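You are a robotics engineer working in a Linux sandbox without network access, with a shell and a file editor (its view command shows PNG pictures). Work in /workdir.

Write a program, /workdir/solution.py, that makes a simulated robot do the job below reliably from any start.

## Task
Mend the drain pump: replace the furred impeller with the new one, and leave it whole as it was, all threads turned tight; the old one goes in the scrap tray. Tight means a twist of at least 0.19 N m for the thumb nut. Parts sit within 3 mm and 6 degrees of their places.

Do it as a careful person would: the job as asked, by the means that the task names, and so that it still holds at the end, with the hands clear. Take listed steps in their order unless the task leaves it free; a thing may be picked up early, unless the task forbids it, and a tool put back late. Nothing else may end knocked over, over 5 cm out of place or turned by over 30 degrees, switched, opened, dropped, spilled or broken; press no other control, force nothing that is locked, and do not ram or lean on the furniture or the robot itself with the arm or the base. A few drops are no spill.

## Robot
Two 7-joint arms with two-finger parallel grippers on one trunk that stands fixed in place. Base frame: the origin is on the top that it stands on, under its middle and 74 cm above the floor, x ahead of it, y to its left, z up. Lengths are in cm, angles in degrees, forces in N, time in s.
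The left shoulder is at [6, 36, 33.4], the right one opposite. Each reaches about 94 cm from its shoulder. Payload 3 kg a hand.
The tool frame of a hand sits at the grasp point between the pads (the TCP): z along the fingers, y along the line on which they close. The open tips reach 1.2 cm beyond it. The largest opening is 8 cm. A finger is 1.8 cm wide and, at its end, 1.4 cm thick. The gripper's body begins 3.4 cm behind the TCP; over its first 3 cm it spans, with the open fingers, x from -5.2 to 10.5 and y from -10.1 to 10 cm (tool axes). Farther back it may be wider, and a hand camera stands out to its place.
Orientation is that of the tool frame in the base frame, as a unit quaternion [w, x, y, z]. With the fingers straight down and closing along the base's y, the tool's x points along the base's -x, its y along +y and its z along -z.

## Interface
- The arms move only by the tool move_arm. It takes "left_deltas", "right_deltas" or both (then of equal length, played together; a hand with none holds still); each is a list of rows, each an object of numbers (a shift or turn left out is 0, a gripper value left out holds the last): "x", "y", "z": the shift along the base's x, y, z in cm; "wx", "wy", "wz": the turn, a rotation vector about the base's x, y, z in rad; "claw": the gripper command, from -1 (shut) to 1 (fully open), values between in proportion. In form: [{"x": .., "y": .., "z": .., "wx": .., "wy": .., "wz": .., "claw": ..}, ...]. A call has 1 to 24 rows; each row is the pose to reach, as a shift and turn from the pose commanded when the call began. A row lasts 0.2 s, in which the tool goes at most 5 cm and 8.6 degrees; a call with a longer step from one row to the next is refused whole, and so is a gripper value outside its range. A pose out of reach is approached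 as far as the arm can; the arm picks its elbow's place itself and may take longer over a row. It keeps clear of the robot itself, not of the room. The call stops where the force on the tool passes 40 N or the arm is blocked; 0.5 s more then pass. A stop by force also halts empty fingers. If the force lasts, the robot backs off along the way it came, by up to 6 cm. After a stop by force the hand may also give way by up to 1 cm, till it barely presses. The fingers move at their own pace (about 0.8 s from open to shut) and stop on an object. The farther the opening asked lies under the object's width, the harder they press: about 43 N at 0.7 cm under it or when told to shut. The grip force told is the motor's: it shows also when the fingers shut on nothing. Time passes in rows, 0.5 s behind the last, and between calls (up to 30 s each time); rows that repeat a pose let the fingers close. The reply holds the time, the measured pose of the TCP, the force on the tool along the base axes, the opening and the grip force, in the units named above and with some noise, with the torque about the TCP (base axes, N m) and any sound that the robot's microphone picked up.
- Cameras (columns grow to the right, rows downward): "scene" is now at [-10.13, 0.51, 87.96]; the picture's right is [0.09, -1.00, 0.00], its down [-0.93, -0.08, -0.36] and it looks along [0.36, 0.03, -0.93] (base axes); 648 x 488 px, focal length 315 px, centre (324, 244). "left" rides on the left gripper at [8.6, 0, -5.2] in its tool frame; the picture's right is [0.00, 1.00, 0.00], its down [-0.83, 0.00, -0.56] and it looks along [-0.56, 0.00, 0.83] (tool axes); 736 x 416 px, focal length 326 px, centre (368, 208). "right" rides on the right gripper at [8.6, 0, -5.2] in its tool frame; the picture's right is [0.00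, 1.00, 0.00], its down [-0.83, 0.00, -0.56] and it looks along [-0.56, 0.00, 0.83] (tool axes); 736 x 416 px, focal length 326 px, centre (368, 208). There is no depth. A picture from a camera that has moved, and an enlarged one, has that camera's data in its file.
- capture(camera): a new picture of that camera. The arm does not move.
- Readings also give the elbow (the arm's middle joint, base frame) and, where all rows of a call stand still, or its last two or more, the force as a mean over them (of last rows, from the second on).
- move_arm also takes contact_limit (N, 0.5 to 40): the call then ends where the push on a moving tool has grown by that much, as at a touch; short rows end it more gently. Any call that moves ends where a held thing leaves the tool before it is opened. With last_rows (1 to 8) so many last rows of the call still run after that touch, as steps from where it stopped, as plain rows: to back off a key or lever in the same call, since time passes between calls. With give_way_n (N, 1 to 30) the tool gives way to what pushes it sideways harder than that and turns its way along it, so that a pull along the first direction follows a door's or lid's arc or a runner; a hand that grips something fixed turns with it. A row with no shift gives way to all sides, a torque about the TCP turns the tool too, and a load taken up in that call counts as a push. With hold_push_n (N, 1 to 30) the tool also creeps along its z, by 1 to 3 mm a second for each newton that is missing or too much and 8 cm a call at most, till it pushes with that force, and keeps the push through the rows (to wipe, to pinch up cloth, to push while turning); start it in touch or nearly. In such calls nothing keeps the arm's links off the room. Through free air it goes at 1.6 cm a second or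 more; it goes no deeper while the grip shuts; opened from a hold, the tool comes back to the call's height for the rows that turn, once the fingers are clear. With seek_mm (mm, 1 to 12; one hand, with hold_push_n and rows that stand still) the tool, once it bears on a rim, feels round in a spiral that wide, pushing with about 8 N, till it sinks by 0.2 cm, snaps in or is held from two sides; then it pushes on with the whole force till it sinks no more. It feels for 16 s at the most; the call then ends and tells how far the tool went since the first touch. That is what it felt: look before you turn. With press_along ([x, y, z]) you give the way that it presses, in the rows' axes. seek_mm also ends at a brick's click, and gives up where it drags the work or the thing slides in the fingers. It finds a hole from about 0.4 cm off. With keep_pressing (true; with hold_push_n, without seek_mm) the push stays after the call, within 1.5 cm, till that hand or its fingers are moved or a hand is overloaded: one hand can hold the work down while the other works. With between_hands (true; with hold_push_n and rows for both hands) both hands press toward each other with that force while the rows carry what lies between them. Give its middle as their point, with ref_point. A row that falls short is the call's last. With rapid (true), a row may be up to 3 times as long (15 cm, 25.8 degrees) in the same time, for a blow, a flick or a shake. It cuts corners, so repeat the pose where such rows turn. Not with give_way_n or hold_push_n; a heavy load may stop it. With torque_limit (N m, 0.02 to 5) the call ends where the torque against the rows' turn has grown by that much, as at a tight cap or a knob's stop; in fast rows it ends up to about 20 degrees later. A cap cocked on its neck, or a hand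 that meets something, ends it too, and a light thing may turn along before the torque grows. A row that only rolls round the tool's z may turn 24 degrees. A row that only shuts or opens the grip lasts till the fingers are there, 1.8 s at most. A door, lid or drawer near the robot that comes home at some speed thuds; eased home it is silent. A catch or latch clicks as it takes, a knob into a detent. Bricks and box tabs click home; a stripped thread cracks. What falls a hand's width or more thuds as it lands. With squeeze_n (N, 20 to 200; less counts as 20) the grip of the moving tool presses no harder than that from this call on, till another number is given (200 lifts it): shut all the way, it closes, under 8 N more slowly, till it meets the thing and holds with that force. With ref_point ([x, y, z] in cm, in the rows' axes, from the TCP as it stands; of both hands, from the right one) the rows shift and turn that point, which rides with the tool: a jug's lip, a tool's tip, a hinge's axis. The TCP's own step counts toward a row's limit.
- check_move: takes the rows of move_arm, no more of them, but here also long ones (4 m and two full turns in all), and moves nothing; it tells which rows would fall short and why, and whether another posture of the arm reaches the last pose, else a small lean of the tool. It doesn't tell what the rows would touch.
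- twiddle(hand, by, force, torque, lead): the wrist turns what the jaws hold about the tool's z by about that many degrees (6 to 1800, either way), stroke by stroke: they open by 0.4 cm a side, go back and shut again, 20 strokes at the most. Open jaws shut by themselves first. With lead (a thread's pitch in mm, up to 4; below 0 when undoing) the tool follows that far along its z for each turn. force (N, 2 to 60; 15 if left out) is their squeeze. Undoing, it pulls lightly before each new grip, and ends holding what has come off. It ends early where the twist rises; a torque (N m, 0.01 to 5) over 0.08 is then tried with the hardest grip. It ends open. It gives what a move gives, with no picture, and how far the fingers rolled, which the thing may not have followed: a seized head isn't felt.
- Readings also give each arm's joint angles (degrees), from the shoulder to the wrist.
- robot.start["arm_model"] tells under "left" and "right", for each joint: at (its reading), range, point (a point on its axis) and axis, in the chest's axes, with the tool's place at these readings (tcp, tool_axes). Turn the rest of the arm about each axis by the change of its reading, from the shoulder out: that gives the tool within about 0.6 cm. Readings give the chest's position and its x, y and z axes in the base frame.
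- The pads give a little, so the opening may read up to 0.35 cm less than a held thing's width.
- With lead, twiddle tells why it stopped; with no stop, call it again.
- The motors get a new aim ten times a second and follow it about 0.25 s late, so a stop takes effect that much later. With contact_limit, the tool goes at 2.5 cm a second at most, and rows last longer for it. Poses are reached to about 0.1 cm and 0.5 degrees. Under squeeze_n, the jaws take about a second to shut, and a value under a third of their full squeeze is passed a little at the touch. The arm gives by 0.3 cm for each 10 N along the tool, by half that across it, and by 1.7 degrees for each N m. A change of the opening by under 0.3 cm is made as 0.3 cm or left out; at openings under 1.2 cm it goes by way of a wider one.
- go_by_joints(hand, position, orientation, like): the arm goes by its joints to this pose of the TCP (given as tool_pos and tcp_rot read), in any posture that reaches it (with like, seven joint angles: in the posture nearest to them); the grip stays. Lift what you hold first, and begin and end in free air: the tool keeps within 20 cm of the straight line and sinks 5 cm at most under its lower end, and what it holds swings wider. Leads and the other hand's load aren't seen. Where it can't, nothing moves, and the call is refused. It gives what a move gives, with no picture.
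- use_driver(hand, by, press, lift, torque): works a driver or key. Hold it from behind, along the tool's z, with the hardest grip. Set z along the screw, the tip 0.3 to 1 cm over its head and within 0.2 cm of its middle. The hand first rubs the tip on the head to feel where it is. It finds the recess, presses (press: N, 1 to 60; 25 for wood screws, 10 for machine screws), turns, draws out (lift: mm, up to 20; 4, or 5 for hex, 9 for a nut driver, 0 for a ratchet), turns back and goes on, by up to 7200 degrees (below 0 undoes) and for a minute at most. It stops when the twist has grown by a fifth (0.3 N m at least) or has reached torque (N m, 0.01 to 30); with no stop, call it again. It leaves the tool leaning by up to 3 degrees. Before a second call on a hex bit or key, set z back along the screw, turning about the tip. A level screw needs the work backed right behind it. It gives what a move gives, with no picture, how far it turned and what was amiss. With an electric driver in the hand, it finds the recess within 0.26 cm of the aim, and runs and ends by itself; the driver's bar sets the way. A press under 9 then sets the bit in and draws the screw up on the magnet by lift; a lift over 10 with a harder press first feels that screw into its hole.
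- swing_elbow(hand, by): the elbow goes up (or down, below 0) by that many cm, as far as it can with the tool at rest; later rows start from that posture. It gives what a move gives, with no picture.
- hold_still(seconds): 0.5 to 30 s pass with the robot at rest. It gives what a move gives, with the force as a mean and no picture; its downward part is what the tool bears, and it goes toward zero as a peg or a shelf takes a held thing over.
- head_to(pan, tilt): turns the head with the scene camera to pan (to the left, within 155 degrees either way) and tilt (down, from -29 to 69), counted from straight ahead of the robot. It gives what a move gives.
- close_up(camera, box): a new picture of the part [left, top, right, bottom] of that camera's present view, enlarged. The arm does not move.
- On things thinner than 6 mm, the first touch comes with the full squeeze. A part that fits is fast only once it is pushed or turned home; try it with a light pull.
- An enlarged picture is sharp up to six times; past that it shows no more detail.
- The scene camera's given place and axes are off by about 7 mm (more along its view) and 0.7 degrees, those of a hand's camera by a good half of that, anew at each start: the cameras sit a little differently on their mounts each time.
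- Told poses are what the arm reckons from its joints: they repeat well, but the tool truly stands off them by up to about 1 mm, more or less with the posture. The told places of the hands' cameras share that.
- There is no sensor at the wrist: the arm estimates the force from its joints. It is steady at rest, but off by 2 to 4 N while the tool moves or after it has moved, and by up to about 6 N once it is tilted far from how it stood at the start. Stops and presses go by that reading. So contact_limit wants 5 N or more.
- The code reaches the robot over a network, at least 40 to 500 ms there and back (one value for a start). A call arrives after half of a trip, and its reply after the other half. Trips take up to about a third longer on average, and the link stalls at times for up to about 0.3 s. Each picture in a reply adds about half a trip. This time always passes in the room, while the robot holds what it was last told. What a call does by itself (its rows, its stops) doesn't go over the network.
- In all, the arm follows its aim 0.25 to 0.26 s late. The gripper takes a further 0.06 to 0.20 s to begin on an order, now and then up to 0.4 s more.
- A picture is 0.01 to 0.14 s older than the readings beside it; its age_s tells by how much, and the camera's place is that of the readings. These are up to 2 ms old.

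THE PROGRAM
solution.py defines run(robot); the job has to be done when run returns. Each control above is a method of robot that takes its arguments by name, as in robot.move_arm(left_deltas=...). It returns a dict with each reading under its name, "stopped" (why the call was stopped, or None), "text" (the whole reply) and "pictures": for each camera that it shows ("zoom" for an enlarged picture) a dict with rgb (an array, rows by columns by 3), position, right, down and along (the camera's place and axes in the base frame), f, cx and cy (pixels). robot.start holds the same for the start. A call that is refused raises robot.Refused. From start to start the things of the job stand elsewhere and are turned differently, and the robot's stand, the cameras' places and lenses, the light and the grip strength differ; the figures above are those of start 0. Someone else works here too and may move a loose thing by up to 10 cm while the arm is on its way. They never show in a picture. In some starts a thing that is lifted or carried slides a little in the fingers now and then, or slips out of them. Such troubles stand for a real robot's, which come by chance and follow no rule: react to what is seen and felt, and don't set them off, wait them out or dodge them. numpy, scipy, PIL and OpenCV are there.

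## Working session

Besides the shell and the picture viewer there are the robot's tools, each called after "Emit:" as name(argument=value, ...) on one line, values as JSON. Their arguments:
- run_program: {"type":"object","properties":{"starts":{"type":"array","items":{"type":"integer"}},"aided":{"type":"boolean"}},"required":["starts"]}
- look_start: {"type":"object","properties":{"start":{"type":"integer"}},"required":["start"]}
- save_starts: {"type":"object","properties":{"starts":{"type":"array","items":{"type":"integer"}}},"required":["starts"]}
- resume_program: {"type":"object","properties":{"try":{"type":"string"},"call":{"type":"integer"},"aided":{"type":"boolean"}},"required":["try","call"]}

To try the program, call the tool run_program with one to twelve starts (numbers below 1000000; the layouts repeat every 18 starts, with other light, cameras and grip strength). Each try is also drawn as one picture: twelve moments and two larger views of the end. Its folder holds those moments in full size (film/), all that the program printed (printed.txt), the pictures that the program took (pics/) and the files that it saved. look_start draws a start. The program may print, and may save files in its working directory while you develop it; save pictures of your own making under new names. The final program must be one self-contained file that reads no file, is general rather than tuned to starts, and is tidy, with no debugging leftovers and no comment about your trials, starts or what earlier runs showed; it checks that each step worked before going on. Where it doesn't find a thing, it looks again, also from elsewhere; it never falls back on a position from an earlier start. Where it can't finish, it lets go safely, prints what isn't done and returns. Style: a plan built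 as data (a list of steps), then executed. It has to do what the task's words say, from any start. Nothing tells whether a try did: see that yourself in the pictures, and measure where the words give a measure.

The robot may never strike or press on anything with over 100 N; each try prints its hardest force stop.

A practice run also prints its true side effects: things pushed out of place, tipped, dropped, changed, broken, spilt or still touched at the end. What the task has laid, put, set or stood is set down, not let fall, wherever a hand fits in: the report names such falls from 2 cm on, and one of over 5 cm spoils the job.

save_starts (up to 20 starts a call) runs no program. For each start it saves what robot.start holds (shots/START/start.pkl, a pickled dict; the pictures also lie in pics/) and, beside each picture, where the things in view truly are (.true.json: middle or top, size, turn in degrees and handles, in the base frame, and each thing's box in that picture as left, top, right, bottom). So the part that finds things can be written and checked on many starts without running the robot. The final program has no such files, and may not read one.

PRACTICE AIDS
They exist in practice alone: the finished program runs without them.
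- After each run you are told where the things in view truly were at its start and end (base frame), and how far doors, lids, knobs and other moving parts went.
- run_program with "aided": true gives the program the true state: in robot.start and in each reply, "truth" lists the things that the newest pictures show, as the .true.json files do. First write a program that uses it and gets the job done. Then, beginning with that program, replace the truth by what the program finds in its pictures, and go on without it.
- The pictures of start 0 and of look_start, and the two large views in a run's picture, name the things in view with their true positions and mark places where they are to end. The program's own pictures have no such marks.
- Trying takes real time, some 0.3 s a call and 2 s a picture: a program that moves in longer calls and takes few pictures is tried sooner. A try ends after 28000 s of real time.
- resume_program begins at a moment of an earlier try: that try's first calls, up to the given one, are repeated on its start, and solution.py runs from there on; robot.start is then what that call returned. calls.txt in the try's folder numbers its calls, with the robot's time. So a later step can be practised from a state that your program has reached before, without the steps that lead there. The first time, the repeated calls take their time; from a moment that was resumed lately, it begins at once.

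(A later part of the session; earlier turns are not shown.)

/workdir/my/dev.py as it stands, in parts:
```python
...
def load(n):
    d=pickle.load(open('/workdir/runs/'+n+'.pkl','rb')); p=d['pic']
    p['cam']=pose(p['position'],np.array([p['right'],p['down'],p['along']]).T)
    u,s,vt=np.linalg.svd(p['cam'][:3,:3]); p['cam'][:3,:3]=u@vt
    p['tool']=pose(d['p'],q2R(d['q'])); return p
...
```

View /workdir/start0/pics/000_scene.png

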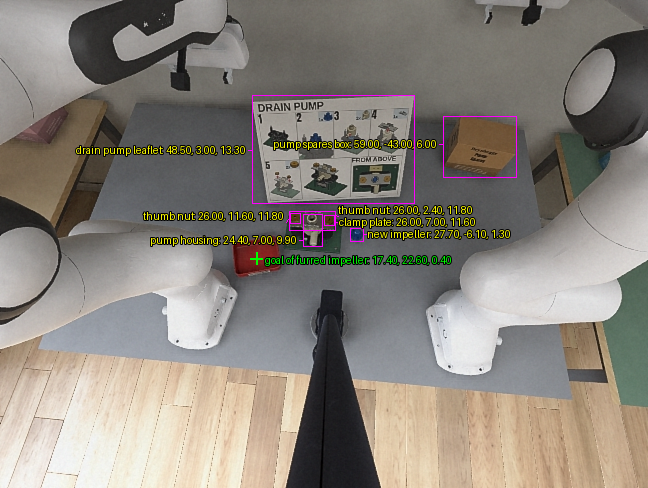

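```bash
cd /workdir && cat my/mont.py && ls runs/010_start1/*.png runs/011_start1/*.png runs/012_start1/*.png runs/013_start1/*.png runs/014_start1/*.png runs/020_start1/pics/*.png | xargs -n1 basename | tr '\n' ' '; SC=0.75 python3 my/mont.py my/m0.png 3 runs/019_start18/pics/004_left.png runs/019_start18/pics/005_right.png runs/017_start1/c1.png runs/017_start1/c4.png runs/017_start1/c6.png runs/017_start1/c10.png runs/010_start1/lay_hous.png runs/010_start1/lay_nutA.png runs/011_start1/tray2.png
```

```text
import sys
from PIL import Image, ImageDraw
import os
out=sys.argv[1]; cols=int(sys.argv[2]); fs=sys.argv[3:]
rot=os.environ.get('ROT'); sc=float(os.environ.get('SC',1))
ims=[Image.open(f).convert('RGB') for f in fs]
if rot: ims=[i.rotate(180) for i in ims]
if sc!=1: ims=[i.resize((int(i.width*sc),int(i.height*sc)),Image.LANCZOS) for i in ims]
w=max(i.width for i in ims); h=max(i.height for i in ims)
M=Image.new('RGB',(w*cols,h*((len(ims)+cols-1)//cols)))
for k,(i,f) in enumerate(zip(ims,fs)):
    ImageDraw.Draw(i).text((3,3),'/'.join(f.split('/')[-2:]),fill=(255,255,0),font_size=14)
    M.paste(i,((k%cols)*w,(k//cols)*h))
M.save(out)
film.png hous0.png hous0z.png hous1.png hous1z.png hous2.png hous2z.png hous_grip.png hous_held.png imp0.png imp0z.png imp1.png imp1z.png imp2.png imp2z.png impb0.png impb0z.png impb1.png impb1z.png lay_hous.png lay_nutA.png lay_nutB.png lay_plate.png plate0.png plate0z.png plate1.png plate1z.png plate2.png plate2z.png plate_grip.png plate_held.png plate_open.png put_hous.png put_nutA.png put_nutB.png put_plate.png film.png old_grip.png old_held.png shaft0.png shaft0z.png shaft1.png shaft1z.png shaftb0.png shaftb0z.png shaftb1.png shaftb1z.png tray.png tray2.png film.png new0.png new0z.png new_grip.png new_held.png new_in.png new_open.png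 new_over.png new_overz.png x.png film.png new_home.png new_seated.png film.png nut_on.png nut_over.png plate_over.png 000_left.png 000_right.png 000_scene.png 002_left.png 005_left.png 007_left.png 
```

View /workdir/my/m0.png

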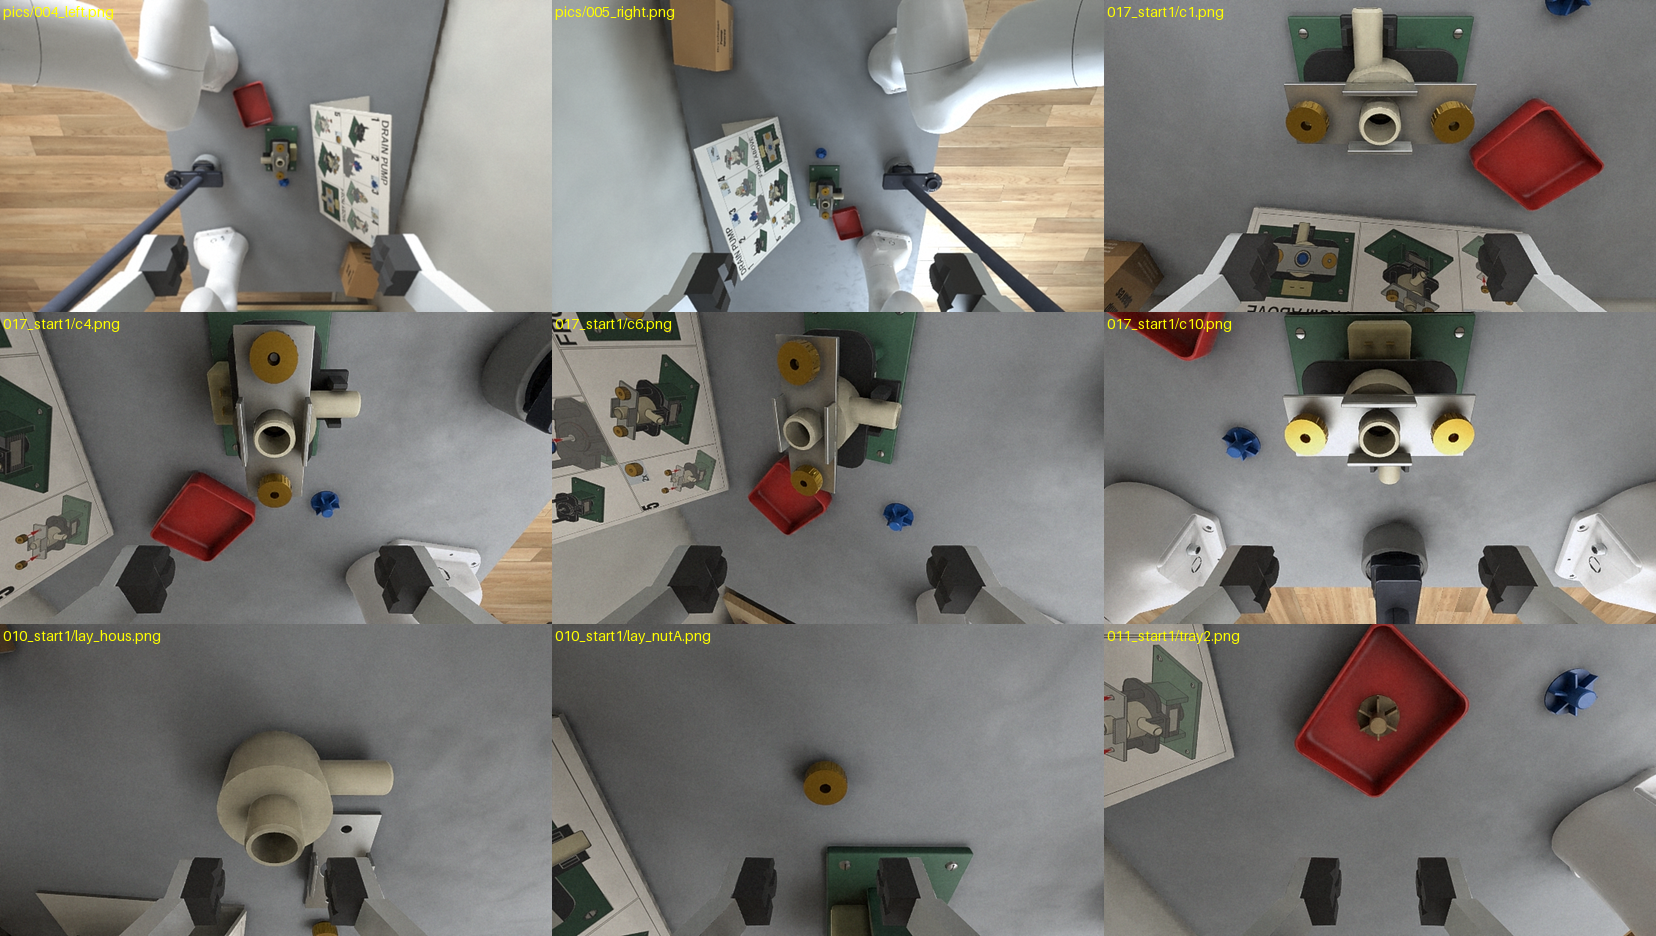

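```bash
cd /workdir && sed -n '/^def run/,$p' runs/019_start18/solution.py; cat runs/019_start18/pics/004_left.json; echo; python3 - <<'E'
import pickle
for s in range(18):
    d=pickle.load(open(f'/workdir/shots/{s}/start.pkl','rb')); print(s,d['left_tool_pos'],d['right_tool_pos'],d['left_joint angles'][2],d['right_joint angles'][2])
print({k:(v if k!='rgb' else v.shape) for k,v in d['pictures']['left'].items()})
E
sed -n '/^def run/,$p' runs/014_start1/solution.py; cat runs/014_start1/printed.txt | cut -c1-220 | head -60
```

```text
def run(robot):
    for side,s in (('left',1),('right',-1)):
        A=Arm(robot,side)
        o=A.go([25,29*s,74],Rx(12*s)@down(-90*s),step=4.5,hold=1)
        print(side,o[side+'_joint angles'],o[side+'_elbow'])
    for c in ('left','right','scene'): robot.capture(camera=c)
    o=robot.swing_elbow(hand='right',by=20); print(o['text'][-400:],o['right_joint angles'])
    o=robot.check_move(right_deltas=[dict(wz=-1.),dict(wz=-2.),dict(wz=-3.),dict(wz=-4.),dict(wz=-5.)]); print({k:v for k,v in o.items() if k!='pictures'})
{"position": [24.99, 36.47, 80.93], "right": [1.0, 0.0012, -0.0014], "down": [0.0016, -0.9275, 0.3738], "along": [-0.0009, -0.3738, -0.9275], "f": 326.2, "cx": 368.0, "cy": 208.0, "age_s": 0.051}
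0 [43.39, 30.32, 40.21] [69.46, -36.05, 39.01] 4.7 3.6
1 [54.44, 43.79, 38.7] [53.23, -10.43, 39.76] 0.0 4.6
2 [48.18, -5.49, 37.66] [35.86, -47.13, 33.17] 5.2 0.3
3 [48.29, 44.77, 36.71] [48.5, -1.95, 35.3] -1.0 5.5
4 [44.87, 28.1, 34.7] [51.58, -12.21, 30.27] 3.8 32.7
5 [54.4, 13.14, 37.94] [43.31, -21.9, 34.72] 4.7 -13.0
6 [55.99, 40.94, 37.53] [53.7, -7.92, 38.21] -0.5 4.6
7 [39.13, 53.78, 36.14] [62.58, 1.69, 35.8] -0.3 4.3
8 [47.53, 44.4, 36.66] [58.3, -1.57, 34.85] -1.0 5.0
9 [43.8, 36.34, 35.67] [48.5, -1.22, 30.49] -0.1 4.6
10 [47.13, 27.51, 33.46] [55.53, -7.21, 31.54] 4.7 5.2
11 [39.55, 39.82, 40.68] [62.15, -2.7, 33.49] -2.8 5.4
12 [51.31, 35.84, 33.71] [61.53, -13.15, 39.01] 0.4 4.8
13 [58.32, 31.29, 34.38] [51.83, -13.09, 32.99] 2.2 5.3
14 [45.88, 49.09, 30.07] [51.98, 5.25, 37.62] 0.8 4.5
15 [42.38, 30.05, 38.79] [56.72, -2.89, 37.1] 1.5 5.1
16 [45.07, 49.81, 32.31] [61.45, 0.34, 30.13] -0.2 5.0
17 [55.15, 34.3, 36.92] [58.28, -9.27, 33.36] -1.0 5.1
{'position': array([46.57, 34.25, 42.11]), 'right': array([-0.0023,  1.    ,  0.0014]), 'down': array([0.8268, 0.0011, 0.5624]), 'along': array([ 0.5624,  0.0025, -0.8268]), 'f': 326.2, 'cx': 368.0, 'cy': 208.0, 'age_s': 0.041, 'rgb': (416, 736, 3)}
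def run(robot):
    A=Arm(robot,'right')
    def T(n): return [(x['centre'],x['yaw'],x['tilt'],x['foot_top_z']) for x in things(robot.capture(camera='right')) if x['name']==n]
    def fetch(x,y,z,w,top=18):
        A.go([x,y,top],down(90),claw=claw(w)); A.go([x,y,z+1.5]); A.go([x,y,z],step=0.5,hold=1); b2(A.go(claw=-1,hold=1),tag='grip'); A.go([x,y,top])
    fetch(43,-32,5.3,4,19.5)
    A.go([26,2,19.5]); A.go([26,2,17.5],hold=1)
    b2(A.go([26,2,12.0],step=0.3,contact_limit=8),tag='hous in'); print(T('pump housing'))
    b2(A.go(A.p-[0,0,0.35],hold=2),tag='push'); print(T('pump housing')); A.go(A.p+[0,0,0.35])
    A.go(claw=claw(4)); A.go([26,2,18]); A.sync()
    fetch(37.95,-22.95,1.75,6.5)
    A.go([26,2,18]); A.go([26,2,15.5],hold=1); A.snap('plate_over')
    b2(A.go([26,2,12.1],step=0.3,contact_limit=6),tag='plate in'); print(T('clamp plate'))
    A.go(claw=claw(6.5)); A.go([26,2,18]); A.sync()
    fetch(38,-13,1.5,4)
    A.go([26,-2.6,18]); roll(A,100); A.go([26,-2.6,15],hold=1); A.snap('nut_over',HB)
    b2(A.go([26,-2.6,12.6],step=0.2,contact_limit=5),tag='nut on'); print(T('thumb nut')); A.snap('nut_on',HB)
    A.go(A.p-[0,0,0.12],hold=1); b2(A.last,tag='pre')
    for k in range(4): b2(roll(A,-45,-0.0125,hold=2),tag='r')
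    print(T('thumb nut'))
    b2(A.go(A.p+[0,0,0.35],hold=2),tag='pull')
grip t 441.9 p [42.94, -32.03, 5.33] yaw 90.0 F [0.28, -0.11, -0.84] T [-0.01, 0.02, 0.08] w 2.45 g 40.9 j7 -100.3  
hous in t 454.0 p [26.0, 2.01, 12.34] yaw 90.0 F [1.1, -2.2, 1.1] T [0.33, 0.12, -0.01] w 2.45 g 40.8 j7 -27.5  hand): the force on the tool changed by as much as was  
[([24.4, 2.1, 9.9], -90.0, 0, [7.0, 12.8])]
push t 455.3 p [26.01, 2.0, 12.34] yaw 90.0 F [0.17, -5.55, 8.77] T [0.35, 0.2, -0.02] w 2.45 g 41.2 j7 -27.8  
[([24.4, 2.1, 9.9], -90.0, 0, [7.0, 12.8])]
grip t 466.0 p [37.9, -22.87, 1.74] yaw 90.1 F [0.52, -0.95, 2.25] T [0.27, -0.01, 0.05] w 4.32 g 40.8 j7 -85.8  
plate in t 475.0 p [25.97, 2.09, 12.44] yaw 90.1 F [-0.3, -0.5, 0.9] T [0.23, -0.01, 0.09] w 4.32 g 41.0 j7 -27.3  hand): the force on the tool changed by as much as was  
[([26.0, 2.0, 11.6], -90.0, 0, [10.7, 12.4])]
grip t 483.6 p [38.0, -12.94, 1.54] yaw 90.2 F [0.13, -0.97, 1.9] T [0.12, 0.0, -0.04] w 2.35 g 40.4 j7 -66.8  
nut on t 492.9 p [26.01, -2.58, 13.26] yaw -169.8 F [2.3, -0.3, 0.2] T [0.04, 0.25, 0.05] w 2.35 g 41.6 j7 -129.7  hand): the force on the tool changed by as much as was  
[([32.0, -13.0, 0.7], 32.0, 0, [0.0, 1.4]), ([26.0, -2.6, 12.4], 130.0, 0, [11.7, 13.1])]
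pre t 494.3 p [26.01, -2.58, 13.26] yaw -169.8 F [1.4, -0.9, 2.7] T [0.03, 0.23, 0.05] w 2.35 g 40.8 j7 -129.7  
r t 495.9 p [26.01, -2.58, 13.25] yaw 145.1 F [0.87, -1.93, 5.72] T [0.17, 0.13, 0.04] w 2.35 g 41.1 j7 -84.9  
r t 497.5 p [26.01, -2.59, 13.24] yaw 100.3 F [-1.21, -0.11, 4.67] T [-0.06, 0.0, 0.03] w 2.35 g 41.3 j7 -40.4  
r t 499.1 p [26.01, -2.59, 13.22] yaw 54.9 F [-0.61, -0.1, 4.22] T [-0.05, 0.09, 0.04] w 2.35 g 40.4 j7 4.6  
r t 500.7 p [26.01, -2.58, 13.21] yaw 10.1 F [0.2, -1.29, 4.06] T [0.08, 0.09, 0.03] w 2.35 g 40.9 j7 49.1  
[([32.0, -13.0, 0.7], 32.0, 0, [0.0, 1.4]), ([26.0, -2.6, 12.4], -50.0, 0, [11.7, 13.1])]
pull t 502.0 p [26.01, -2.58, 13.21] yaw 10.2 F [1.72, 1.84, -6.16] T [0.13, 0.05, 0.0] w 2.35 g 40.5 j7 49.1  
```

```bash
mkdir -p /workdir/my/p && cd /workdir && cat > my/p/a_geometry.py <<'E'
"""Mend the drain pump: swap its furred impeller for the new one.

The job is the list PLAN at the end of this file, which run() works through step by step.
Things are found in the hand cameras' pictures, first roughly by their colours and then exactly by
fitting their shapes to edges. Lengths are in cm, angles in degrees, forces in N; poses are 4 x 4 matrices.
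"""
import itertools
import math
import re

import cv2
import numpy as np
from scipy.spatial.transform import Rotation


class Trouble(Exception):
    """Something did not go as it should; the step is then taken up again."""


# ---------------------------------------------------------------- poses

def pose(xyz=(0, 0, 0), turn=None):
    T = np.eye(4)
    T[:3, 3] = xyz
    if turn is not None:
        T[:3, :3] = turn
    return T


def rot(axis, degrees):
    return Rotation.from_euler(axis, degrees, degrees=True).as_matrix()


def upright(x=0.0, y=0.0, z=0.0, yaw=0.0):
    return pose((x, y, z), rot("z", yaw))


def pointing_down(yaw, pitch=0.0):
    """The tool's turn with the fingers down and the camera looking toward yaw."""
    return rot("z", yaw) @ rot("y", 180 + pitch)


def nudge(six):
    """A small motion: a shift, and a rotation vector in degrees."""
    return pose(six[:3], Rotation.from_rotvec(six[3:], degrees=True).as_matrix())


def inverse(T):
    return pose(-T[:3, :3].T @ T[:3, 3], T[:3, :3].T)


def apply(T, points):
    return np.asarray(points, float) @ T[:3, :3].T + T[:3, 3]


def raised(T, by):
    return pose((0, 0, by)) @ T


def unit(vectors):
    return vectors / (np.linalg.norm(vectors, axis=-1, keepdims=True) + 1e-12)


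def wrapped(degrees):
    return (degrees + 180) % 360 - 180


def apart(A, B):
    """The distance and the angle between poses."""
    cosine = (np.sum(A[..., :3, :3] * B[..., :3, :3], axis=(-2, -1)) - 1) / 2
    return np.linalg.norm(A[..., :3, 3] - B[..., :3, 3], axis=-1), np.degrees(np.arccos(np.clip(cosine, -1, 1)))


def tilt_of(T):
    return math.degrees(math.acos(np.clip(T[2, 2], -1, 1)))


def circle(radius, z, count, at=(0, 0)):
    a = 2 * math.pi * (np.arange(count) + 0.5) / count
    return np.c_[at[0] + radius * np.cos(a), at[1] + radius * np.sin(a), np.full(count, z)]


def lattice(xs, ys, zs):
    return np.array(list(itertools.product(xs, ys, zs)), float)


def segment(a, b, gap):
    """Points along a line, with its direction at each."""
    a, b = np.array(a, float), np.array(b, float)
    count = max(1, int(np.linalg.norm(b - a) / gap))
    return a + (np.arange(count)[:, None] + 0.5) / count * (b - a), np.tile(unit(b - a), (count, 1))


# ---------------------------------------------------------------- shapes
# In its own frame a shape tells its edges as seen from an eye, which points it hides from that eye,
# and how far points are from it. A body is a pair: a list of shapes and a pose.

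SKIN = 0.03
FAR = 99.0


class Lines:
    """Edges without any bulk."""

    def __init__(self, *ends):
        self.T, self.ends = np.eye(4), ends

    def edges(self, eye, gap):
        return [segment(a, b, gap) for a, b in self.ends]

    def hides(self, eye, points):
        return False

    def distance(self, points):
        return FAR


class Ring(Lines):
    """A round edge without any bulk."""

    def __init__(self, radius, z, at=(0, 0, 0)):
        self.T, self.radius, self.z = pose(at), radius, z

    def edges(self, eye, gap):
        points = circle(self.radius, self.z, max(10, int(2 * math.pi * self.radius / gap)))
        return [(points, unit(np.cross((0, 0, 1), points)))]


class Rod:
    """A cylinder along z; rims are the heights at which it shows a round edge."""

    def __init__(self, radius, low, high, at=(0, 0, 0), turn=None, rims=(), sides=True):
        self.T, self.radius, self.low, self.high, self.rims, self.sides = pose(at, turn), radius, low, high, rims, sides

    def edges(self, eye, gap):
        found = [edge for z in self.rims for edge in Ring(self.radius, z).edges(eye, gap)]
        away = math.hypot(eye[0], eye[1])
        if self.sides and away > 1.5 * self.radius:
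            for sign in (-1, 1):
                a = math.atan2(eye[1], eye[0]) + sign * math.acos(self.radius / away)
                x, y = self.radius * math.cos(a), self.radius * math.sin(a)
                found.append(segment((x, y, self.low), (x, y, self.high), gap))
        return found

    def hides(self, eye, points):
        x, y, z = points.T
        dx, dy, dz = (eye - points).T
        square = dx * dx + dy * dy + 1e-12
        nearest = -(x * dx + y * dy) / square
        root = nearest ** 2 - (x * x + y * y - (self.radius - SKIN) ** 2) / square
        half = np.sqrt(np.maximum(root, 0))
        caps = (np.array([[self.low + SKIN], [self.high - SKIN]]) - z) / (dz + 1e-12)
        return np.maximum(nearest - half, caps.min(0)).clip(0) < np.minimum(nearest + half, caps.max(0)).clip(None, 1)

    def distance(self, points):
        across = np.hypot(points[..., 0], points[..., 1]) - self.radius
        along = np.maximum(self.low - points[..., 2], points[..., 2] - self.high)
        return np.hypot(across.clip(0), along.clip(0))


class Block:
    """A box; trim is the length of its rounded corners, and a plain box shows no edges."""

    def __init__(self, xs, ys, zs, at=(0, 0, 0), turn=None, trim=0.0, plain=False):
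        self.T, self.trim, self.plain = pose(at, turn), trim, plain
        self.span = np.sort(np.array([xs, ys, zs], float), axis=1).T

    def edges(self, eye, gap):
        found = []
        for axis in range(0 if self.plain else 2 if self.trim else 3):
            others = [(axis + 1) % 3, (axis + 2) % 3]
            for corner in itertools.product(*self.span[:, others].T):
                ends = self.span + [[self.trim], [-self.trim]]
                ends[:, others] = corner
                found.append(segment(*ends, gap))
        return found

    def hides(self, eye, points):
        t = ((self.span + [[SKIN], [-SKIN]])[:, None] - points) / (eye - points + 1e-12)
        return t.min(0).max(1).clip(0) < t.max(0).min(1).clip(None, 1)

    def distance(self, points):
        outside = np.maximum(self.span[0] - points, points - self.span[1]).clip(0)
        return np.sqrt(np.einsum("...i,...i", outside, outside))


def hidden(bodies, eye, points):
    out = np.zeros(len(points), bool)
    for shapes, T in bodies:
        for shape in shapes:
            back = inverse(T @ shape.T)
            out |= shape.hides(apply(back, eye), apply(back, points))
    return out


def distance(bodies, points):
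    out = np.full(points.shape[:-1], FAR)
    for shapes, T in bodies:
        for shape in shapes:
            out = np.minimum(out, shape.distance(apply(inverse(T @ shape.T), points)))
    return out


def outline(shapes, T, eye, gap, others=()):
    """The points and directions, in the body's own frame, of those edges that the eye sees."""
    found = [(apply(shape.T, points), along @ shape.T[:3, :3].T)
             for shape in shapes for points, along in shape.edges(apply(inverse(T @ shape.T), eye), gap)]
    points, along = (np.vstack(column) for column in zip(*found))
    seen = ~hidden([(shapes, T), *others], eye, apply(T, points))
    return points[seen], along[seen]


E
cat > my/p/b_things.py <<'E'
# ---------------------------------------------------------------- the things of the job

class Thing:
    """Something with a shape and colour marks. Its pose is kept relative to what carries it."""

    def __init__(self, name, shapes, marks, radius, turns=range(0, 360, 10)):
        self.name, self.shapes, self.marks, self.radius, self.turns = name, shapes, marks, radius, turns
        self.carrier, self.offset = None, None

    @property
    def T(self):
        return self.offset if self.carrier is None else self.carrier.T @ self.offset

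    @property
    def body(self):
        return self.shapes, self.T

    def stand(self, T, carrier=None):
        self.carrier, self.offset = carrier, T if carrier is None else inverse(carrier.T) @ T


class Part(Thing):
    """A part of the pump, with its origin under its middle.

    seat: its place on the pump; alike: the turns that leave it the same; grip: the height at which the TCP takes it;
    width: what the jaws then read; opening: the jaws' opening around it; spins: the ways round that they can take it.
    """

    def __init__(self, name, shapes, marks, radius, turns, seat, alike, grip, width, opening, spins=range(0, 360, 15)):
        super().__init__(name, shapes, marks, radius, turns)
        self.seat, self.alike, self.spins = seat, alike, spins
        self.grip, self.width, self.opening = grip, width, opening


STUD_Y, SHAFT_SEAT, HOUSING_SEAT, PLATE_SEAT, NUT_SEAT = 4.6, 7.7, 7.0, 10.7, 11.1
THREAD_PITCH, THREAD_LENGTH = 0.1, 0.6
TRAY_FLOOR = 0.4


def make_pump():
    """Its origin is on the bench under the shaft, the outlet points along -x and the studs stand on y."""
    shapes = [Block((-5, 6.03), (-8.52, 8.52), (0, 0.58), trim=0.3),
              Block((-3.37, 3.37), (-5.96, 5.96), (6.3, 7), trim=1.6),
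              Block((-5.6, -3.3), (-2.8, 1.2), (6.3, 7), plain=True),
              Block((-3, 5.8), (-2.5, 2.5), (0.6, 5), plain=True),
              Block((-2.5, 2.5), (-4.3, 4.3), (0.6, 6.4), plain=True),
              Ring(0.6, SHAFT_SEAT), Rod(0.3, SHAFT_SEAT, 8.86), Ring(0.18, 9.11)]
    shapes += [Ring(0.39, 0.98, (x, y, 0)) for x in (-3.6, 4.6) for y in (-7.2, 7.2)]
    shapes += [Block((-5, -4), ys, (7, 9.4), plain=True) for ys in ((-2.6, -1.8), (0.2, 1))]
    for at in ((0, STUD_Y, 0), (0, -STUD_Y, 0)):
        shapes += [Rod(0.625, 7, PLATE_SEAT, at), Rod(0.3, PLATE_SEAT, 11.76, at), Ring(0.27, 11.96, at)]
    marks = {"green": lattice((-4.4, -2.2, 0.5, 3, 5.4), (-7.7, 7.7), [0.6]),
             "brass": np.vstack([circle(0.7, 12.5, 5, (0, y)) for y in (-STUD_Y, STUD_Y)]),
             "cream": lattice((-3.6, -4.6, -5.5), [-0.8], [9.3]),
             "grey": np.vstack([lattice((-3, 4), (-9.8, 9.8), [0]), lattice((-6.3, 7.3), (-7, 7), [0])])}
    return Thing("pump", shapes, marks, 10.5)


def make_nut(name, y):
    shapes = [Rod(1.25, 0.3, 1.4, rims=[1.4]), Ring(0.3, 1.4)]
    marks = {"brass": circle(0.75, 1.3, 12), "grey": circle(2.1, 0.8, 8)}
    return Part(name, shapes, marks, 1.3, [0], upright(0, y, NUT_SEAT), range(0, 360, 15), grip=1.5, width=2.37, opening=4.0)


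def make_plate():
    shapes = [Block((-2.2, 2.2), (-6, 6), (0, 0.4), trim=0.05), Ring(1.38, 0.4)]
    shapes += [Ring(0.36, 0.4, (0, y, 0)) for y in (-STUD_Y, STUD_Y)]
    shapes += [Block((1.91 * s, 2.2 * s), (-2.18, 2.18), (0.2, 1.7), trim=0.05) for s in (-1, 1)]
    marks = {"edge": np.vstack([lattice((-2.2, 2.2), (-5.5, -4.5, -3.5, 3.5, 4.5, 5.5), [0.3]),
                                lattice((-1.5, -0.5, 0.5, 1.5), (-6, 6), [0.3]), lattice((-2.05, 2.05), (-1.5, 0, 1.5), [1.7]),
                                lattice([0], (-1.38, 1.38, -STUD_Y, STUD_Y), [0.4])]),
             "even": np.vstack([lattice((-1.1, 1.1), (-4.6, 4.6), [0.4]), lattice((-3.4, 3.4), (-5, 5), [0]),
                                lattice([0], (-7.2, 7.2), [0])])}
    return Part("clamp plate", shapes, marks, 6.4, range(0, 180, 4), upright(z=PLATE_SEAT), [0],
                grip=1.77, width=4.33, opening=6.5, spins=(90, 270))


def make_housing():
    shapes = [Rod(2.855, 0, 3.7, rims=[0, 3.7]), Rod(1.3, 3.7, 5.65), Ring(0.974, 5.8),
              Rod(0.955, 2.7, 6, (0, -0.8, 1.61), rot("y", -90), rims=[6])]
    marks = {"cream": np.vstack([circle(2.3, 3.7, 10), lattice((-3.6, -4.3, -5, -5.6), [-0.8], [2])]),
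             "grey": circle(4.2, 2.5, 10)[[0, 1, 2, 3, 7, 8, 9]]}
    return Part("pump housing", shapes, marks, 6.2, range(0, 360, 10), upright(z=HOUSING_SEAT), [0],
                grip=5.3, width=2.45, opening=4.2)


def make_impeller(name, colour):
    shapes = [Rod(2, 0, 0.2, rims=[0, 0.2]), Rod(0.75, 0, 1.17, sides=False), Rod(0.75, 1.17, 2.38), Ring(0.65, 2.5)]
    shapes += [Block((0.7, 1.94), (-0.1, 0.1), (0.1, 1.17), turn=rot("z", 90 + 60 * k)) for k in range(6)]
    marks = {colour: np.vstack([circle(1.45, 0.5, 10), circle(0.35, 2.3, 3)]), "grey": circle(3, 0.6, 8)}
    return Part(name, shapes, marks, 2.0, (0, 15, 30, 45), upright(z=SHAFT_SEAT), range(0, 360, 60),
                grip=2.65, width=1.39, opening=3.0)


def make_tray():
    shapes = [Block((-5.6, 5.6), (-4.1, 4.1), (0, TRAY_FLOOR), plain=True)]
    shapes += [Block((-6.4, 6.4), (4.4 * s, 5 * s), (0, 3), plain=True) for s in (-1, 1)]
    shapes += [Block((5.9 * s, 6.5 * s), (-4.9, 4.9), (0, 3), plain=True) for s in (-1, 1)]

    def frame(x, y):
        return np.vstack([lattice((-x, x), (-3, 0, 3), [3]), lattice((-4.5, -1.5, 1.5, 4.5), (-y, y), [3])])
    marks = {"red": np.vstack([frame(5.9, 4.4), lattice((-2, 2), [0], [1])]), "not red": frame(7.2, 5.7)}
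    return Thing("scrap tray", shapes, marks, 8.2, range(0, 180, 6))


def make_leaflet():
    """A tent of card; its printed face looks along -y."""
    slope = rot("x", 63.2)
    shapes = [Block((-21, 21), (0, 29.7), (-0.2, 0), (0, -9.65, 0), slope, trim=0.05),
              Block((-21, 21), (-3, 9.65), (0, 13), plain=True), Block((-21, 21), (2, 7), (0, 22), plain=True)]

    def on_face(*places):
        return apply(pose((0, -9.65, 0), slope), [(across, up, 0) for across, up in places])
    marks = {"green": on_face((-17.5, 19.5), (-14, 17.8), (-11.5, 19), (-7.5, 5), (-1, 3), (2, 4.5), (6.3, 10), (6.3, 4),
                              (6.3, 7), (18.3, 10), (18.3, 7), (18.3, 3.7), (9, 11.2), (16, 11.2)),
             "blue": on_face((-4.7, 19.8), (-1.3, 25.2), (12.3, 6.8)),
             "paper": on_face(*itertools.product((-19.8, 20.1), (2, 9, 16, 23, 28.5)), (4, 28), (12, 28), (-10, 1), (10, 1))}
    return Thing("leaflet", shapes, marks, 23.0, range(0, 360, 6))


E
cat > my/p/c_vision.py <<'E'
# ---------------------------------------------------------------- seeing

# Colours as log(red / green) and log(blue / green) against the picture's middle tone, with their tolerance.
COLOURS = {"brass": (0.2, -0.8, 0.3), "green": (-0.3, -0.13, 0.12), "red": (1.0, 0.0, 0.35), "blue": (-0.48, 0.55, 0.27),
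           "cream": (0.06, -0.15, 0.08), "tan": (0.2, -0.35, 0.13), "grey": (-0.01, 0.02, 0.11)}
SEEN = 0.55


class View:
    """A hand camera's picture; fix is how the camera truly sits against its told pose."""

    def __init__(self, picture, fix, hand):
        axes = np.array([picture["right"], picture["down"], picture["along"]], float).T
        self.told = pose(picture["position"], Rotation.from_matrix(axes).as_matrix())
        self.cam, self.tool = self.told @ fix, self.told @ inverse(CAMERA_MOUNT)
        self.hand = (hand, self.tool)
        self.focal, self.centre = picture["f"], np.array([picture["cx"], picture["cy"]], float)
        self.size = np.array(picture["rgb"].shape[1::-1])
        smooth = cv2.GaussianBlur(picture["rgb"].astype(np.float32), (0, 0), 1.0)
        self.tone, levels = np.log(smooth + 20), np.log(smooth + 10)
        self.grain = max(float(np.median(np.abs(np.diff(self.tone, axis=1)).mean(2))), 0.0025)
        self.chroma = levels[..., [0, 2]] - levels[..., [1]]
        self.chroma -= np.median(self.chroma, axis=(0, 1))
        self.light = levels[..., 1] - np.median(levels[..., 1])

    def project(self, points, cam=None):
        local = apply(inverse(self.cam if cam is None else cam), points)
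        return local[..., :2] / np.maximum(local[..., 2:], 0.5) * self.focal + self.centre

    def inside(self, uv, margin=4):
        return np.all((uv > margin) & (uv < self.size - margin), axis=-1)

    def shows(self, points, bodies):
        return self.inside(self.project(points)) & ~hidden([self.hand, *bodies], self.cam[:3, 3], points)

    def likeness(self, kind):
        """How much each pixel looks like a kind of mark, from 0 to 1."""
        if kind in COLOURS:
            *middle, tolerance = COLOURS[kind]
            return np.exp(-0.5 * (np.square(self.chroma - np.float32(middle)).sum(2) / tolerance ** 2) ** 2)
        if kind == "not red":
            return 1 - self.likeness("red")
        if kind == "paper":
            return self.likeness("grey") * np.clip(self.light * 4, 0, 1)
        slope = np.sqrt(sum(np.square(d).mean(2) for d in np.gradient(self.tone, axis=(0, 1)))) / self.grain
        edge = cv2.dilate(np.clip(slope / 4 - 0.5, 0, 1), np.ones((3, 3)))
        return edge if kind == "edge" else 1 - edge

    def uncovered(self, bodies):
        """The pixels in which none of these bodies shows."""
        v, u = np.mgrid[2:self.size[1]:4, 2:self.size[0]:4]
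        rays = np.c_[(np.c_[u.ravel(), v.ravel()] - self.centre) / self.focal, np.ones(u.size)]
        covered = hidden([self.hand, *bodies], self.cam[:3, 3], apply(self.cam, 200 * rays)).reshape(u.shape)
        return 1 - cv2.resize(cv2.dilate(covered.astype(np.float32), np.ones((3, 3))), tuple(self.size))

    def steps_near(self, uv, normals, reach):
        """The places and strengths of the steps in tone along each normal."""
        offsets = np.arange(-reach - 2, reach + 3, dtype=float)
        profile = 0
        for side in (-2, 0, 2):
            at = (uv + side * normals[:, ::-1] * [1, -1] - 0.5)[:, None] + offsets[:, None] * normals[:, None]
            profile += cv2.remap(self.tone, at.astype(np.float32), None, cv2.INTER_LINEAR, borderMode=cv2.BORDER_REPLICATE) / 3
        slope = np.sqrt(np.square(profile[:, 2:] - profile[:, :-2]).mean(2)) / 2 / self.grain
        before, here, after = slope[:, :-2], slope[:, 1:-1], slope[:, 2:]
        peak = (here >= before) & (here > after) & (here > 2.5)
        places = offsets[2:-2] + 0.5 * (before - after) / np.minimum(before - 2 * here + after, -1e-9) * peak
        return places, np.where(peak, here / (here + 6), 0)


def sweep(thing, views, bodies, middle, reach, step):
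    """The upright pose within reach of middle at which the thing's marks match best, and how well: 1 for each view."""
    evidence = []
    for view in views:
        uncovered = view.uncovered(bodies)
        evidence += [(view, points, (1.3 * view.likeness(kind) - 0.3) * uncovered) for kind, points in thing.marks.items()]
    count = sum(map(len, thing.marks.values()))

    def best_of(middle, reach, step, yaws):
        offsets = np.arange(-reach, reach + step / 2, step)
        places = middle + lattice(offsets, offsets, [0])
        scores = np.zeros((len(yaws), len(places)))
        for (k, yaw), (view, points, match) in itertools.product(enumerate(yaws), evidence):
            uv = view.project(places[:, None] + points @ rot("z", yaw).T) - 0.5
            scores[k] += cv2.remap(match, uv.astype(np.float32), None, cv2.INTER_LINEAR).sum(1) / count
        k, i = np.unravel_index(scores.argmax(), scores.shape)
        near = (scores[k] >= scores[k, i] - 0.02) & (np.linalg.norm(places - places[i], axis=1) < 1)
        return places[near].mean(0), yaws[k], scores[k, i]

    place, yaw, _ = best_of(np.array(middle, float), reach, step, thing.turns)
    place, yaw, score = best_of(place, 2 * step, step / 4, yaw + np.arange(-6, 7))
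    return upright(*place, yaw), score


def fit(terms, spread, start=None, reaches=(8, 5, 3, 2)):
    """Fit outlines to edges. A term is (view, shapes, place, other bodies), where place(x) gives the camera's and the
    body's pose. spread is how far each number in x may be from 0. Gives x and each term's share of edges found."""
    spread = np.asarray(spread, float)
    x = np.zeros(len(spread)) if start is None else start
    for reach in reaches:
        found = []
        for k, (view, shapes, place, others) in enumerate(terms):
            cam, T = place(x)
            gap = 5 * apart(cam, T)[0] / view.focal
            points, along = outline(shapes, T, cam[:3, 3], gap, [view.hand, *others])
            keep = view.inside(view.project(apply(T, points), cam))
            if keep.sum() < 15:
                continue
            points, along = points[keep], along[keep]
            uv = view.project(apply(T, points), cam)
            normals = unit(view.project(apply(T, points + 0.01 * along), cam) - uv)[:, ::-1] * [-1, 1]
            moved = [view.project(apply(T, points), cam) for cam, T in map(place, x + np.diag(spread / 100))]
            slopes = 100 * ((np.array(moved) - uv) * normals).sum(2).T
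            found.append((slopes, *view.steps_near(uv, normals, reach), np.full(len(uv), k)))
        if not found:
            return x, np.zeros(len(terms))
        slopes, places, strengths, owner = (np.concatenate(column) for column in zip(*found))
        change = np.zeros(len(x))
        for width in np.geomspace(reach / 2, max(reach / 5, 0.6), 8):
            pull = strengths * np.exp(-0.5 * ((places - (slopes @ change)[:, None]) / width) ** 2)
            pull /= (pull.sum(1, keepdims=True) + 0.15) * 4 * width ** 2
            change = np.linalg.solve(slopes.T @ (slopes * pull.sum(1, keepdims=True)) + np.eye(len(x)),
                                     slopes.T @ (pull * places).sum(1) - x / spread)
        x = x + change * spread
    hit = ((np.abs(places - (slopes @ change)[:, None]) < 1.3) & (strengths > 0)).any(1)
    return x, np.bincount(owner, hit, len(terms)) / np.maximum(np.bincount(owner, minlength=len(terms)), 1)


def best_fit(terms, spread, tries, enough):
    """Fit from scattered starts until enough of the outline lies on edges."""
    starts = np.random.default_rng(0).normal(size=(tries, len(spread))) * spread
    starts[0] = 0
    best = None
    for start in starts:
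        x, support = fit(terms, spread, start)
        if best is None or support.mean() > best[1]:
            best = x, support.mean()
        if best[1] >= enough:
            break
    return best


def fit_body(view, shapes, T, others, spread, tries=1, enough=0.75):
    """The pose near T at which a body fits a picture, and the share of its outline found there."""
    term = (view, shapes, lambda x: (view.cam, T @ nudge(x)), others)
    x, support = best_fit([term], spread, tries, enough)
    return T @ nudge(x), support


E
cat > my/p/d_arm.py <<'E'
# ---------------------------------------------------------------- the arms

CAMERA_MOUNT = pose((8.626, 0, -5.183), rot("y", -34.2) @ rot("z", 90))
UPPER_ARM, FOREARM, WRIST_OFFSET, HAND_LENGTH = 32.66, 39.28, 8.8, 21.04
WRIST_SWING = 155
TRAVEL_STEP, TURN_STEP, ROLL_STEP, ROWS = 3.0, 8.0, 23.0, 24
FEEL = 8.0

TRUNK = [Rod(4.7, 0, 6), Rod(2.2, 0, 9), Block((-10, 8), (-2.5, 2.5), (8.5, 10.5)), Rod(2.2, 0, 80, (0, 0, 10), rot("y", -11))]
for side in (-1, 1):
    TRUNK += [Block((-9.4, 13), (27 * side, 45 * side), (0, 5)), Rod(7, 0, 24, (6, 36 * side, 0)), Rod(10, 24, 42, (6, 36 * side, 0))]


def finger_shapes(width):
    return [shape for s in (-1, 1) for shape in (
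        Block((-0.85, 0.85), (s * (width / 2 + 0.05), s * (width / 2 + 1.4)), (-0.55, 1), plain=True),
        Block((-1, 1), (s * (width / 2 + 1), s * (width / 2 + 2.6)), (-3.4, -0.6), plain=True))]


def pad_edges(width):
    """The edges of the finger pads as the hand's own camera sees them."""
    return [Lines(((0.88, inner, 0.97), (0.88, outer, 0.97)), ((0.88, outer, 0.8), (0.88, outer, -0.52)),
                  ((-0.88, inner, -0.52), (-0.88, outer * 0.98, -0.52)), ((-0.88, inner, -0.52), (-0.88, inner, 0.1)))
            for inner, outer in ((s * width / 2, s * (width / 2 + 0.925)) for s in (-1, 1))]


def hand_balls(opening):
    """The hand as balls in the tool frame: their middles and radii."""
    groups = [(lattice([0], (-opening / 2 - out, opening / 2 + out), [z]), 1.0) for out, z in ((0.6, 0.2), (1.2, -1.2), (1.7, -2.6))]
    groups += [(lattice((-1.2, 1.2), np.linspace(-9.1, 9.1, 11), [-4.4]), 1.05), (lattice([0], np.linspace(-8, 8, 7), [-8]), 2.5),
               (lattice([-4], (-0.5, 0.5), (-6, -8)), 1.5), (lattice((8.5, 10), (-0.5, 0.5), (-5.6, -7.6)), 1.25),
               (lattice([5], [0], [-9]), 2.5), (lattice([0], [0], (-13, -18, -23, -27)), 5.0), (lattice([4.4], [4.4], [-14.5]), 3.0)]
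    return np.vstack([middles for middles, _ in groups]), np.concatenate([np.full(len(middles), r) for middles, r in groups])


def stretch(start, goal, step=TRAVEL_STEP):
    """Evenly spaced poses on the straight way to a goal that is turned by less than half a turn."""
    length, angle = apart(start, goal)
    count = max(1, math.ceil(length / step), math.ceil(angle / TURN_STEP))
    turn = Rotation.from_matrix(goal[:3, :3] @ start[:3, :3].T).as_rotvec()
    return [pose(start[:3, 3] + share * (goal - start)[:3, 3], Rotation.from_rotvec(share * turn).as_matrix() @ start[:3, :3])
            for share in np.arange(1, count + 1) / count]


def rolling(start, degrees, rise=0.0, step=ROLL_STEP):
    """Poses that turn a downward tool about the upright; above 0 undoes a right-hand thread."""
    count = max(1, math.ceil(abs(degrees) / step))
    return [raised(start, share * rise) @ upright(yaw=-share * degrees) for share in np.arange(1, count + 1) / count]


class Arm:
    """One arm with its gripper and camera. T is where the tool is, aim where it was last told to be."""

    def __init__(self, robot, side):
        self.robot, self.side, self.sign = robot, side, 1 if side == "left" else -1
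        self.shoulder = np.add(robot.start["chest position"], robot.start["arm_model"][side]["point"][0])
        self.fix, self.calibrated, self.refused = np.eye(4), False, []
        self.read(robot.start)
        self.aim = self.T

    def read(self, reply):
        def value(name):
            return reply[f"{self.side}_{name}"]
        w, x, y, z = value("tcp_rot")
        self.T = pose(value("tool_pos"), Rotation.from_quat((x, y, z, w)).as_matrix())
        self.width, self.twist = value("width"), value("ft_torque")[2]

    def look(self):
        """Take a picture. The tool has to hang free: its pose in the picture is also taken as its aim."""
        view = View(self.robot.capture(camera=self.side)["pictures"][self.side], self.fix, finger_shapes(self.width))
        self.T = self.aim = view.tool
        return view

    def rows(self, poses, **extra):
        rows, last = [], np.zeros(3)
        for T in poses:
            turn = Rotation.from_matrix(T[:3, :3] @ self.aim[:3, :3].T).as_rotvec()
            last = min((turn + 2 * math.pi * k * unit(turn) for k in (0, -1)), key=lambda way: np.linalg.norm(way - last))
            numbers = map(float, [*(T - self.aim)[:3, 3], *last])
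            rows.append(dict(zip(("x", "y", "z", "wx", "wy", "wz"), numbers), **extra))
        return {f"{self.side}_deltas": rows}

    def move(self, poses, opening=None, **options):
        """Go through the poses. Gives True where a limit among the options ended the motion."""
        claw = {} if opening is None else {"claw": opening / 4 - 1}
        for first in range(0, len(poses), ROWS):
            some = poses[first:first + ROWS]
            reply = self.robot.move_arm(**self.rows(some, **claw), **options)
            self.read(reply)
            stop = reply["stopped"] or ("out of reach" if "out of reach" in reply["text"] else None)
            self.aim = self.T if stop else some[-1]
            if stop and ("as much as was asked" in stop or "by the amount asked" in stop):
                return True
            if stop:
                raise Trouble(f"the {self.side} arm was stopped: {stop}")
        return False

    def jaws(self, opening, **options):
        self.move([self.aim], opening, **options)

    def feel_to(self, goal, limit=FEEL):
        """Go straight to a goal, gently; gives True at a touch."""
        way = stretch(self.aim, goal, 0.5)
        return self.move(way[:-1] + stretch(([self.aim] + way)[-2], goal, 0.2), contact_limit=limit)

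    def rows_in_reach(self, poses):
        """How many of the poses, from the first on, the robot says it can follow."""
        short = re.search(r"fall short: rows? (\d+)", self.robot.check_move(**self.rows(poses))["text"])
        return int(short.group(1)) - 1 if short else len(poses)

    def can_follow(self, poses):
        picked = np.unique(np.linspace(0, len(poses) - 1, ROWS).round().astype(int))
        return self.rows_in_reach([poses[k] for k in picked]) == len(picked)

    def easy_yaw(self, place):
        """The yaw in the middle of the wrist's range, for a tool at this place."""
        return math.degrees(math.atan2(*(place - self.shoulder)[1::-1])) - 45 * self.sign

    def split(self, T):
        """A tool's turn as a yaw within the wrist's range and a lean (a rotation vector)."""
        axis = np.cross((0, 0, -1), T[:3, 2])
        lean = unit(axis) * math.atan2(np.linalg.norm(axis), -T[2, 2])
        level = Rotation.from_rotvec(-lean).as_matrix() @ T[:3, :3]
        easy = self.easy_yaw(T[:3, 3])
        return easy + wrapped(math.degrees(math.atan2(-level[1, 0], -level[0, 0])) - easy), lean

    def crossing(self, start, goal, swing):
        """Poses from start to goal that keep the wrist in its range: straight, or swinging round the shoulder."""
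        def numbers(T):
            x, y, z = T[:3, 3] - self.shoulder
            yaw, lean = self.split(T)
            return np.array([*((math.hypot(x, y), math.atan2(y, x)) if swing else (x, y)), z, yaw, *lean])

        def tool(a, b, z, yaw, *lean):
            x, y = (a * math.cos(b), a * math.sin(b)) if swing else (a, b)
            return pose(self.shoulder + (x, y, z), Rotation.from_rotvec(lean).as_matrix() @ pointing_down(yaw))

        fine = np.array([tool(*row) for row in np.linspace(numbers(start), numbers(goal), 25)])
        lengths, angles = apart(fine[1:], fine[:-1])
        count = max(1, math.ceil(24 * max(lengths.max() / TRAVEL_STEP, angles.max() / TURN_STEP)))
        return [tool(*row) for row in np.linspace(numbers(start), numbers(goal), count + 1)[1:]]

    def posture(self, tools, opening):
        """For many tool poses at once: the balls that make up the hand and the forearm, and the arm's stretch."""
        middles, radii = hand_balls(opening)
        hand = np.einsum("nij,mj->nmi", tools[:, :3, :3], middles) + tools[:, None, :3, 3]
        axis = tools[:, :3, 2]
        out = tools[:, :3, 3] - HAND_LENGTH * axis - self.shoulder
        out -= WRIST_OFFSET * unit(out - (out * axis).sum(1, keepdims=True) * axis)
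        span, way = np.linalg.norm(out, axis=1, keepdims=True), unit(out)
        along = (span ** 2 + UPPER_ARM ** 2 - FOREARM ** 2) / (2 * span)
        elbow = along * way + np.sqrt(np.maximum(UPPER_ARM ** 2 - along ** 2, 0)) * unit((0, 0, 1) - way[:, 2:] * way)
        forearm = self.shoulder + out[:, None] + np.array([0, 0.15, 0.3, 0.45])[:, None] * (elbow - out)[:, None]
        return np.concatenate([hand, forearm], axis=1), np.r_[radii, [5.5] * 4], span[:, 0]


E
cat > my/make.py <<'E'
"""make.py [tail files]: joins my/p/*.py into my/sol.py, and with the tails into solution.py"""
import glob,sys
core=''.join(open(f).read() for f in sorted(glob.glob('/workdir/my/p/*.py')))
open('/workdir/my/sol.py','w').write(core)
open('/workdir/solution.py','w').write(core+''.join('\n'+open(f).read() for f in sys.argv[1:]))
print(core.count('\n'),'lines')
E
cat > my/t_survey.py <<'E'
def run(robot):
    arms=sorted((Arm(robot,s) for s in ('left','right')),key=lambda a:a.sign*a.T[1,3])
    for a in arms:
        goal=pose((30,20*a.sign,46),rot('x',18*a.sign)@pointing_down(-90*a.sign))
        mid=pose((30,20*a.sign,max(a.T[2,3],35)),a.T[:3,:3])
        a.move(stretch(a.aim,mid)+a.crossing(mid,goal,False))
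    for a in arms: a.look()
    for a in arms: print(a.side,a.T[:3,3].round(2))
E
python3 my/make.py my/t_survey.py && python3 - <<'E'
import sys; sys.path.insert(0,'/workdir/my')
import sol, vis, numpy as np
print(np.abs(sol.CAMERA_MOUNT-vis.MOUNT).max()); print(sol.pointing_down(30).round(3))
E
```

```text
636 lines
2.339731241418619e-06
[[-0.866 -0.5    0.   ]
 [-0.5    0.866  0.   ]
 [-0.     0.    -1.   ]]
```

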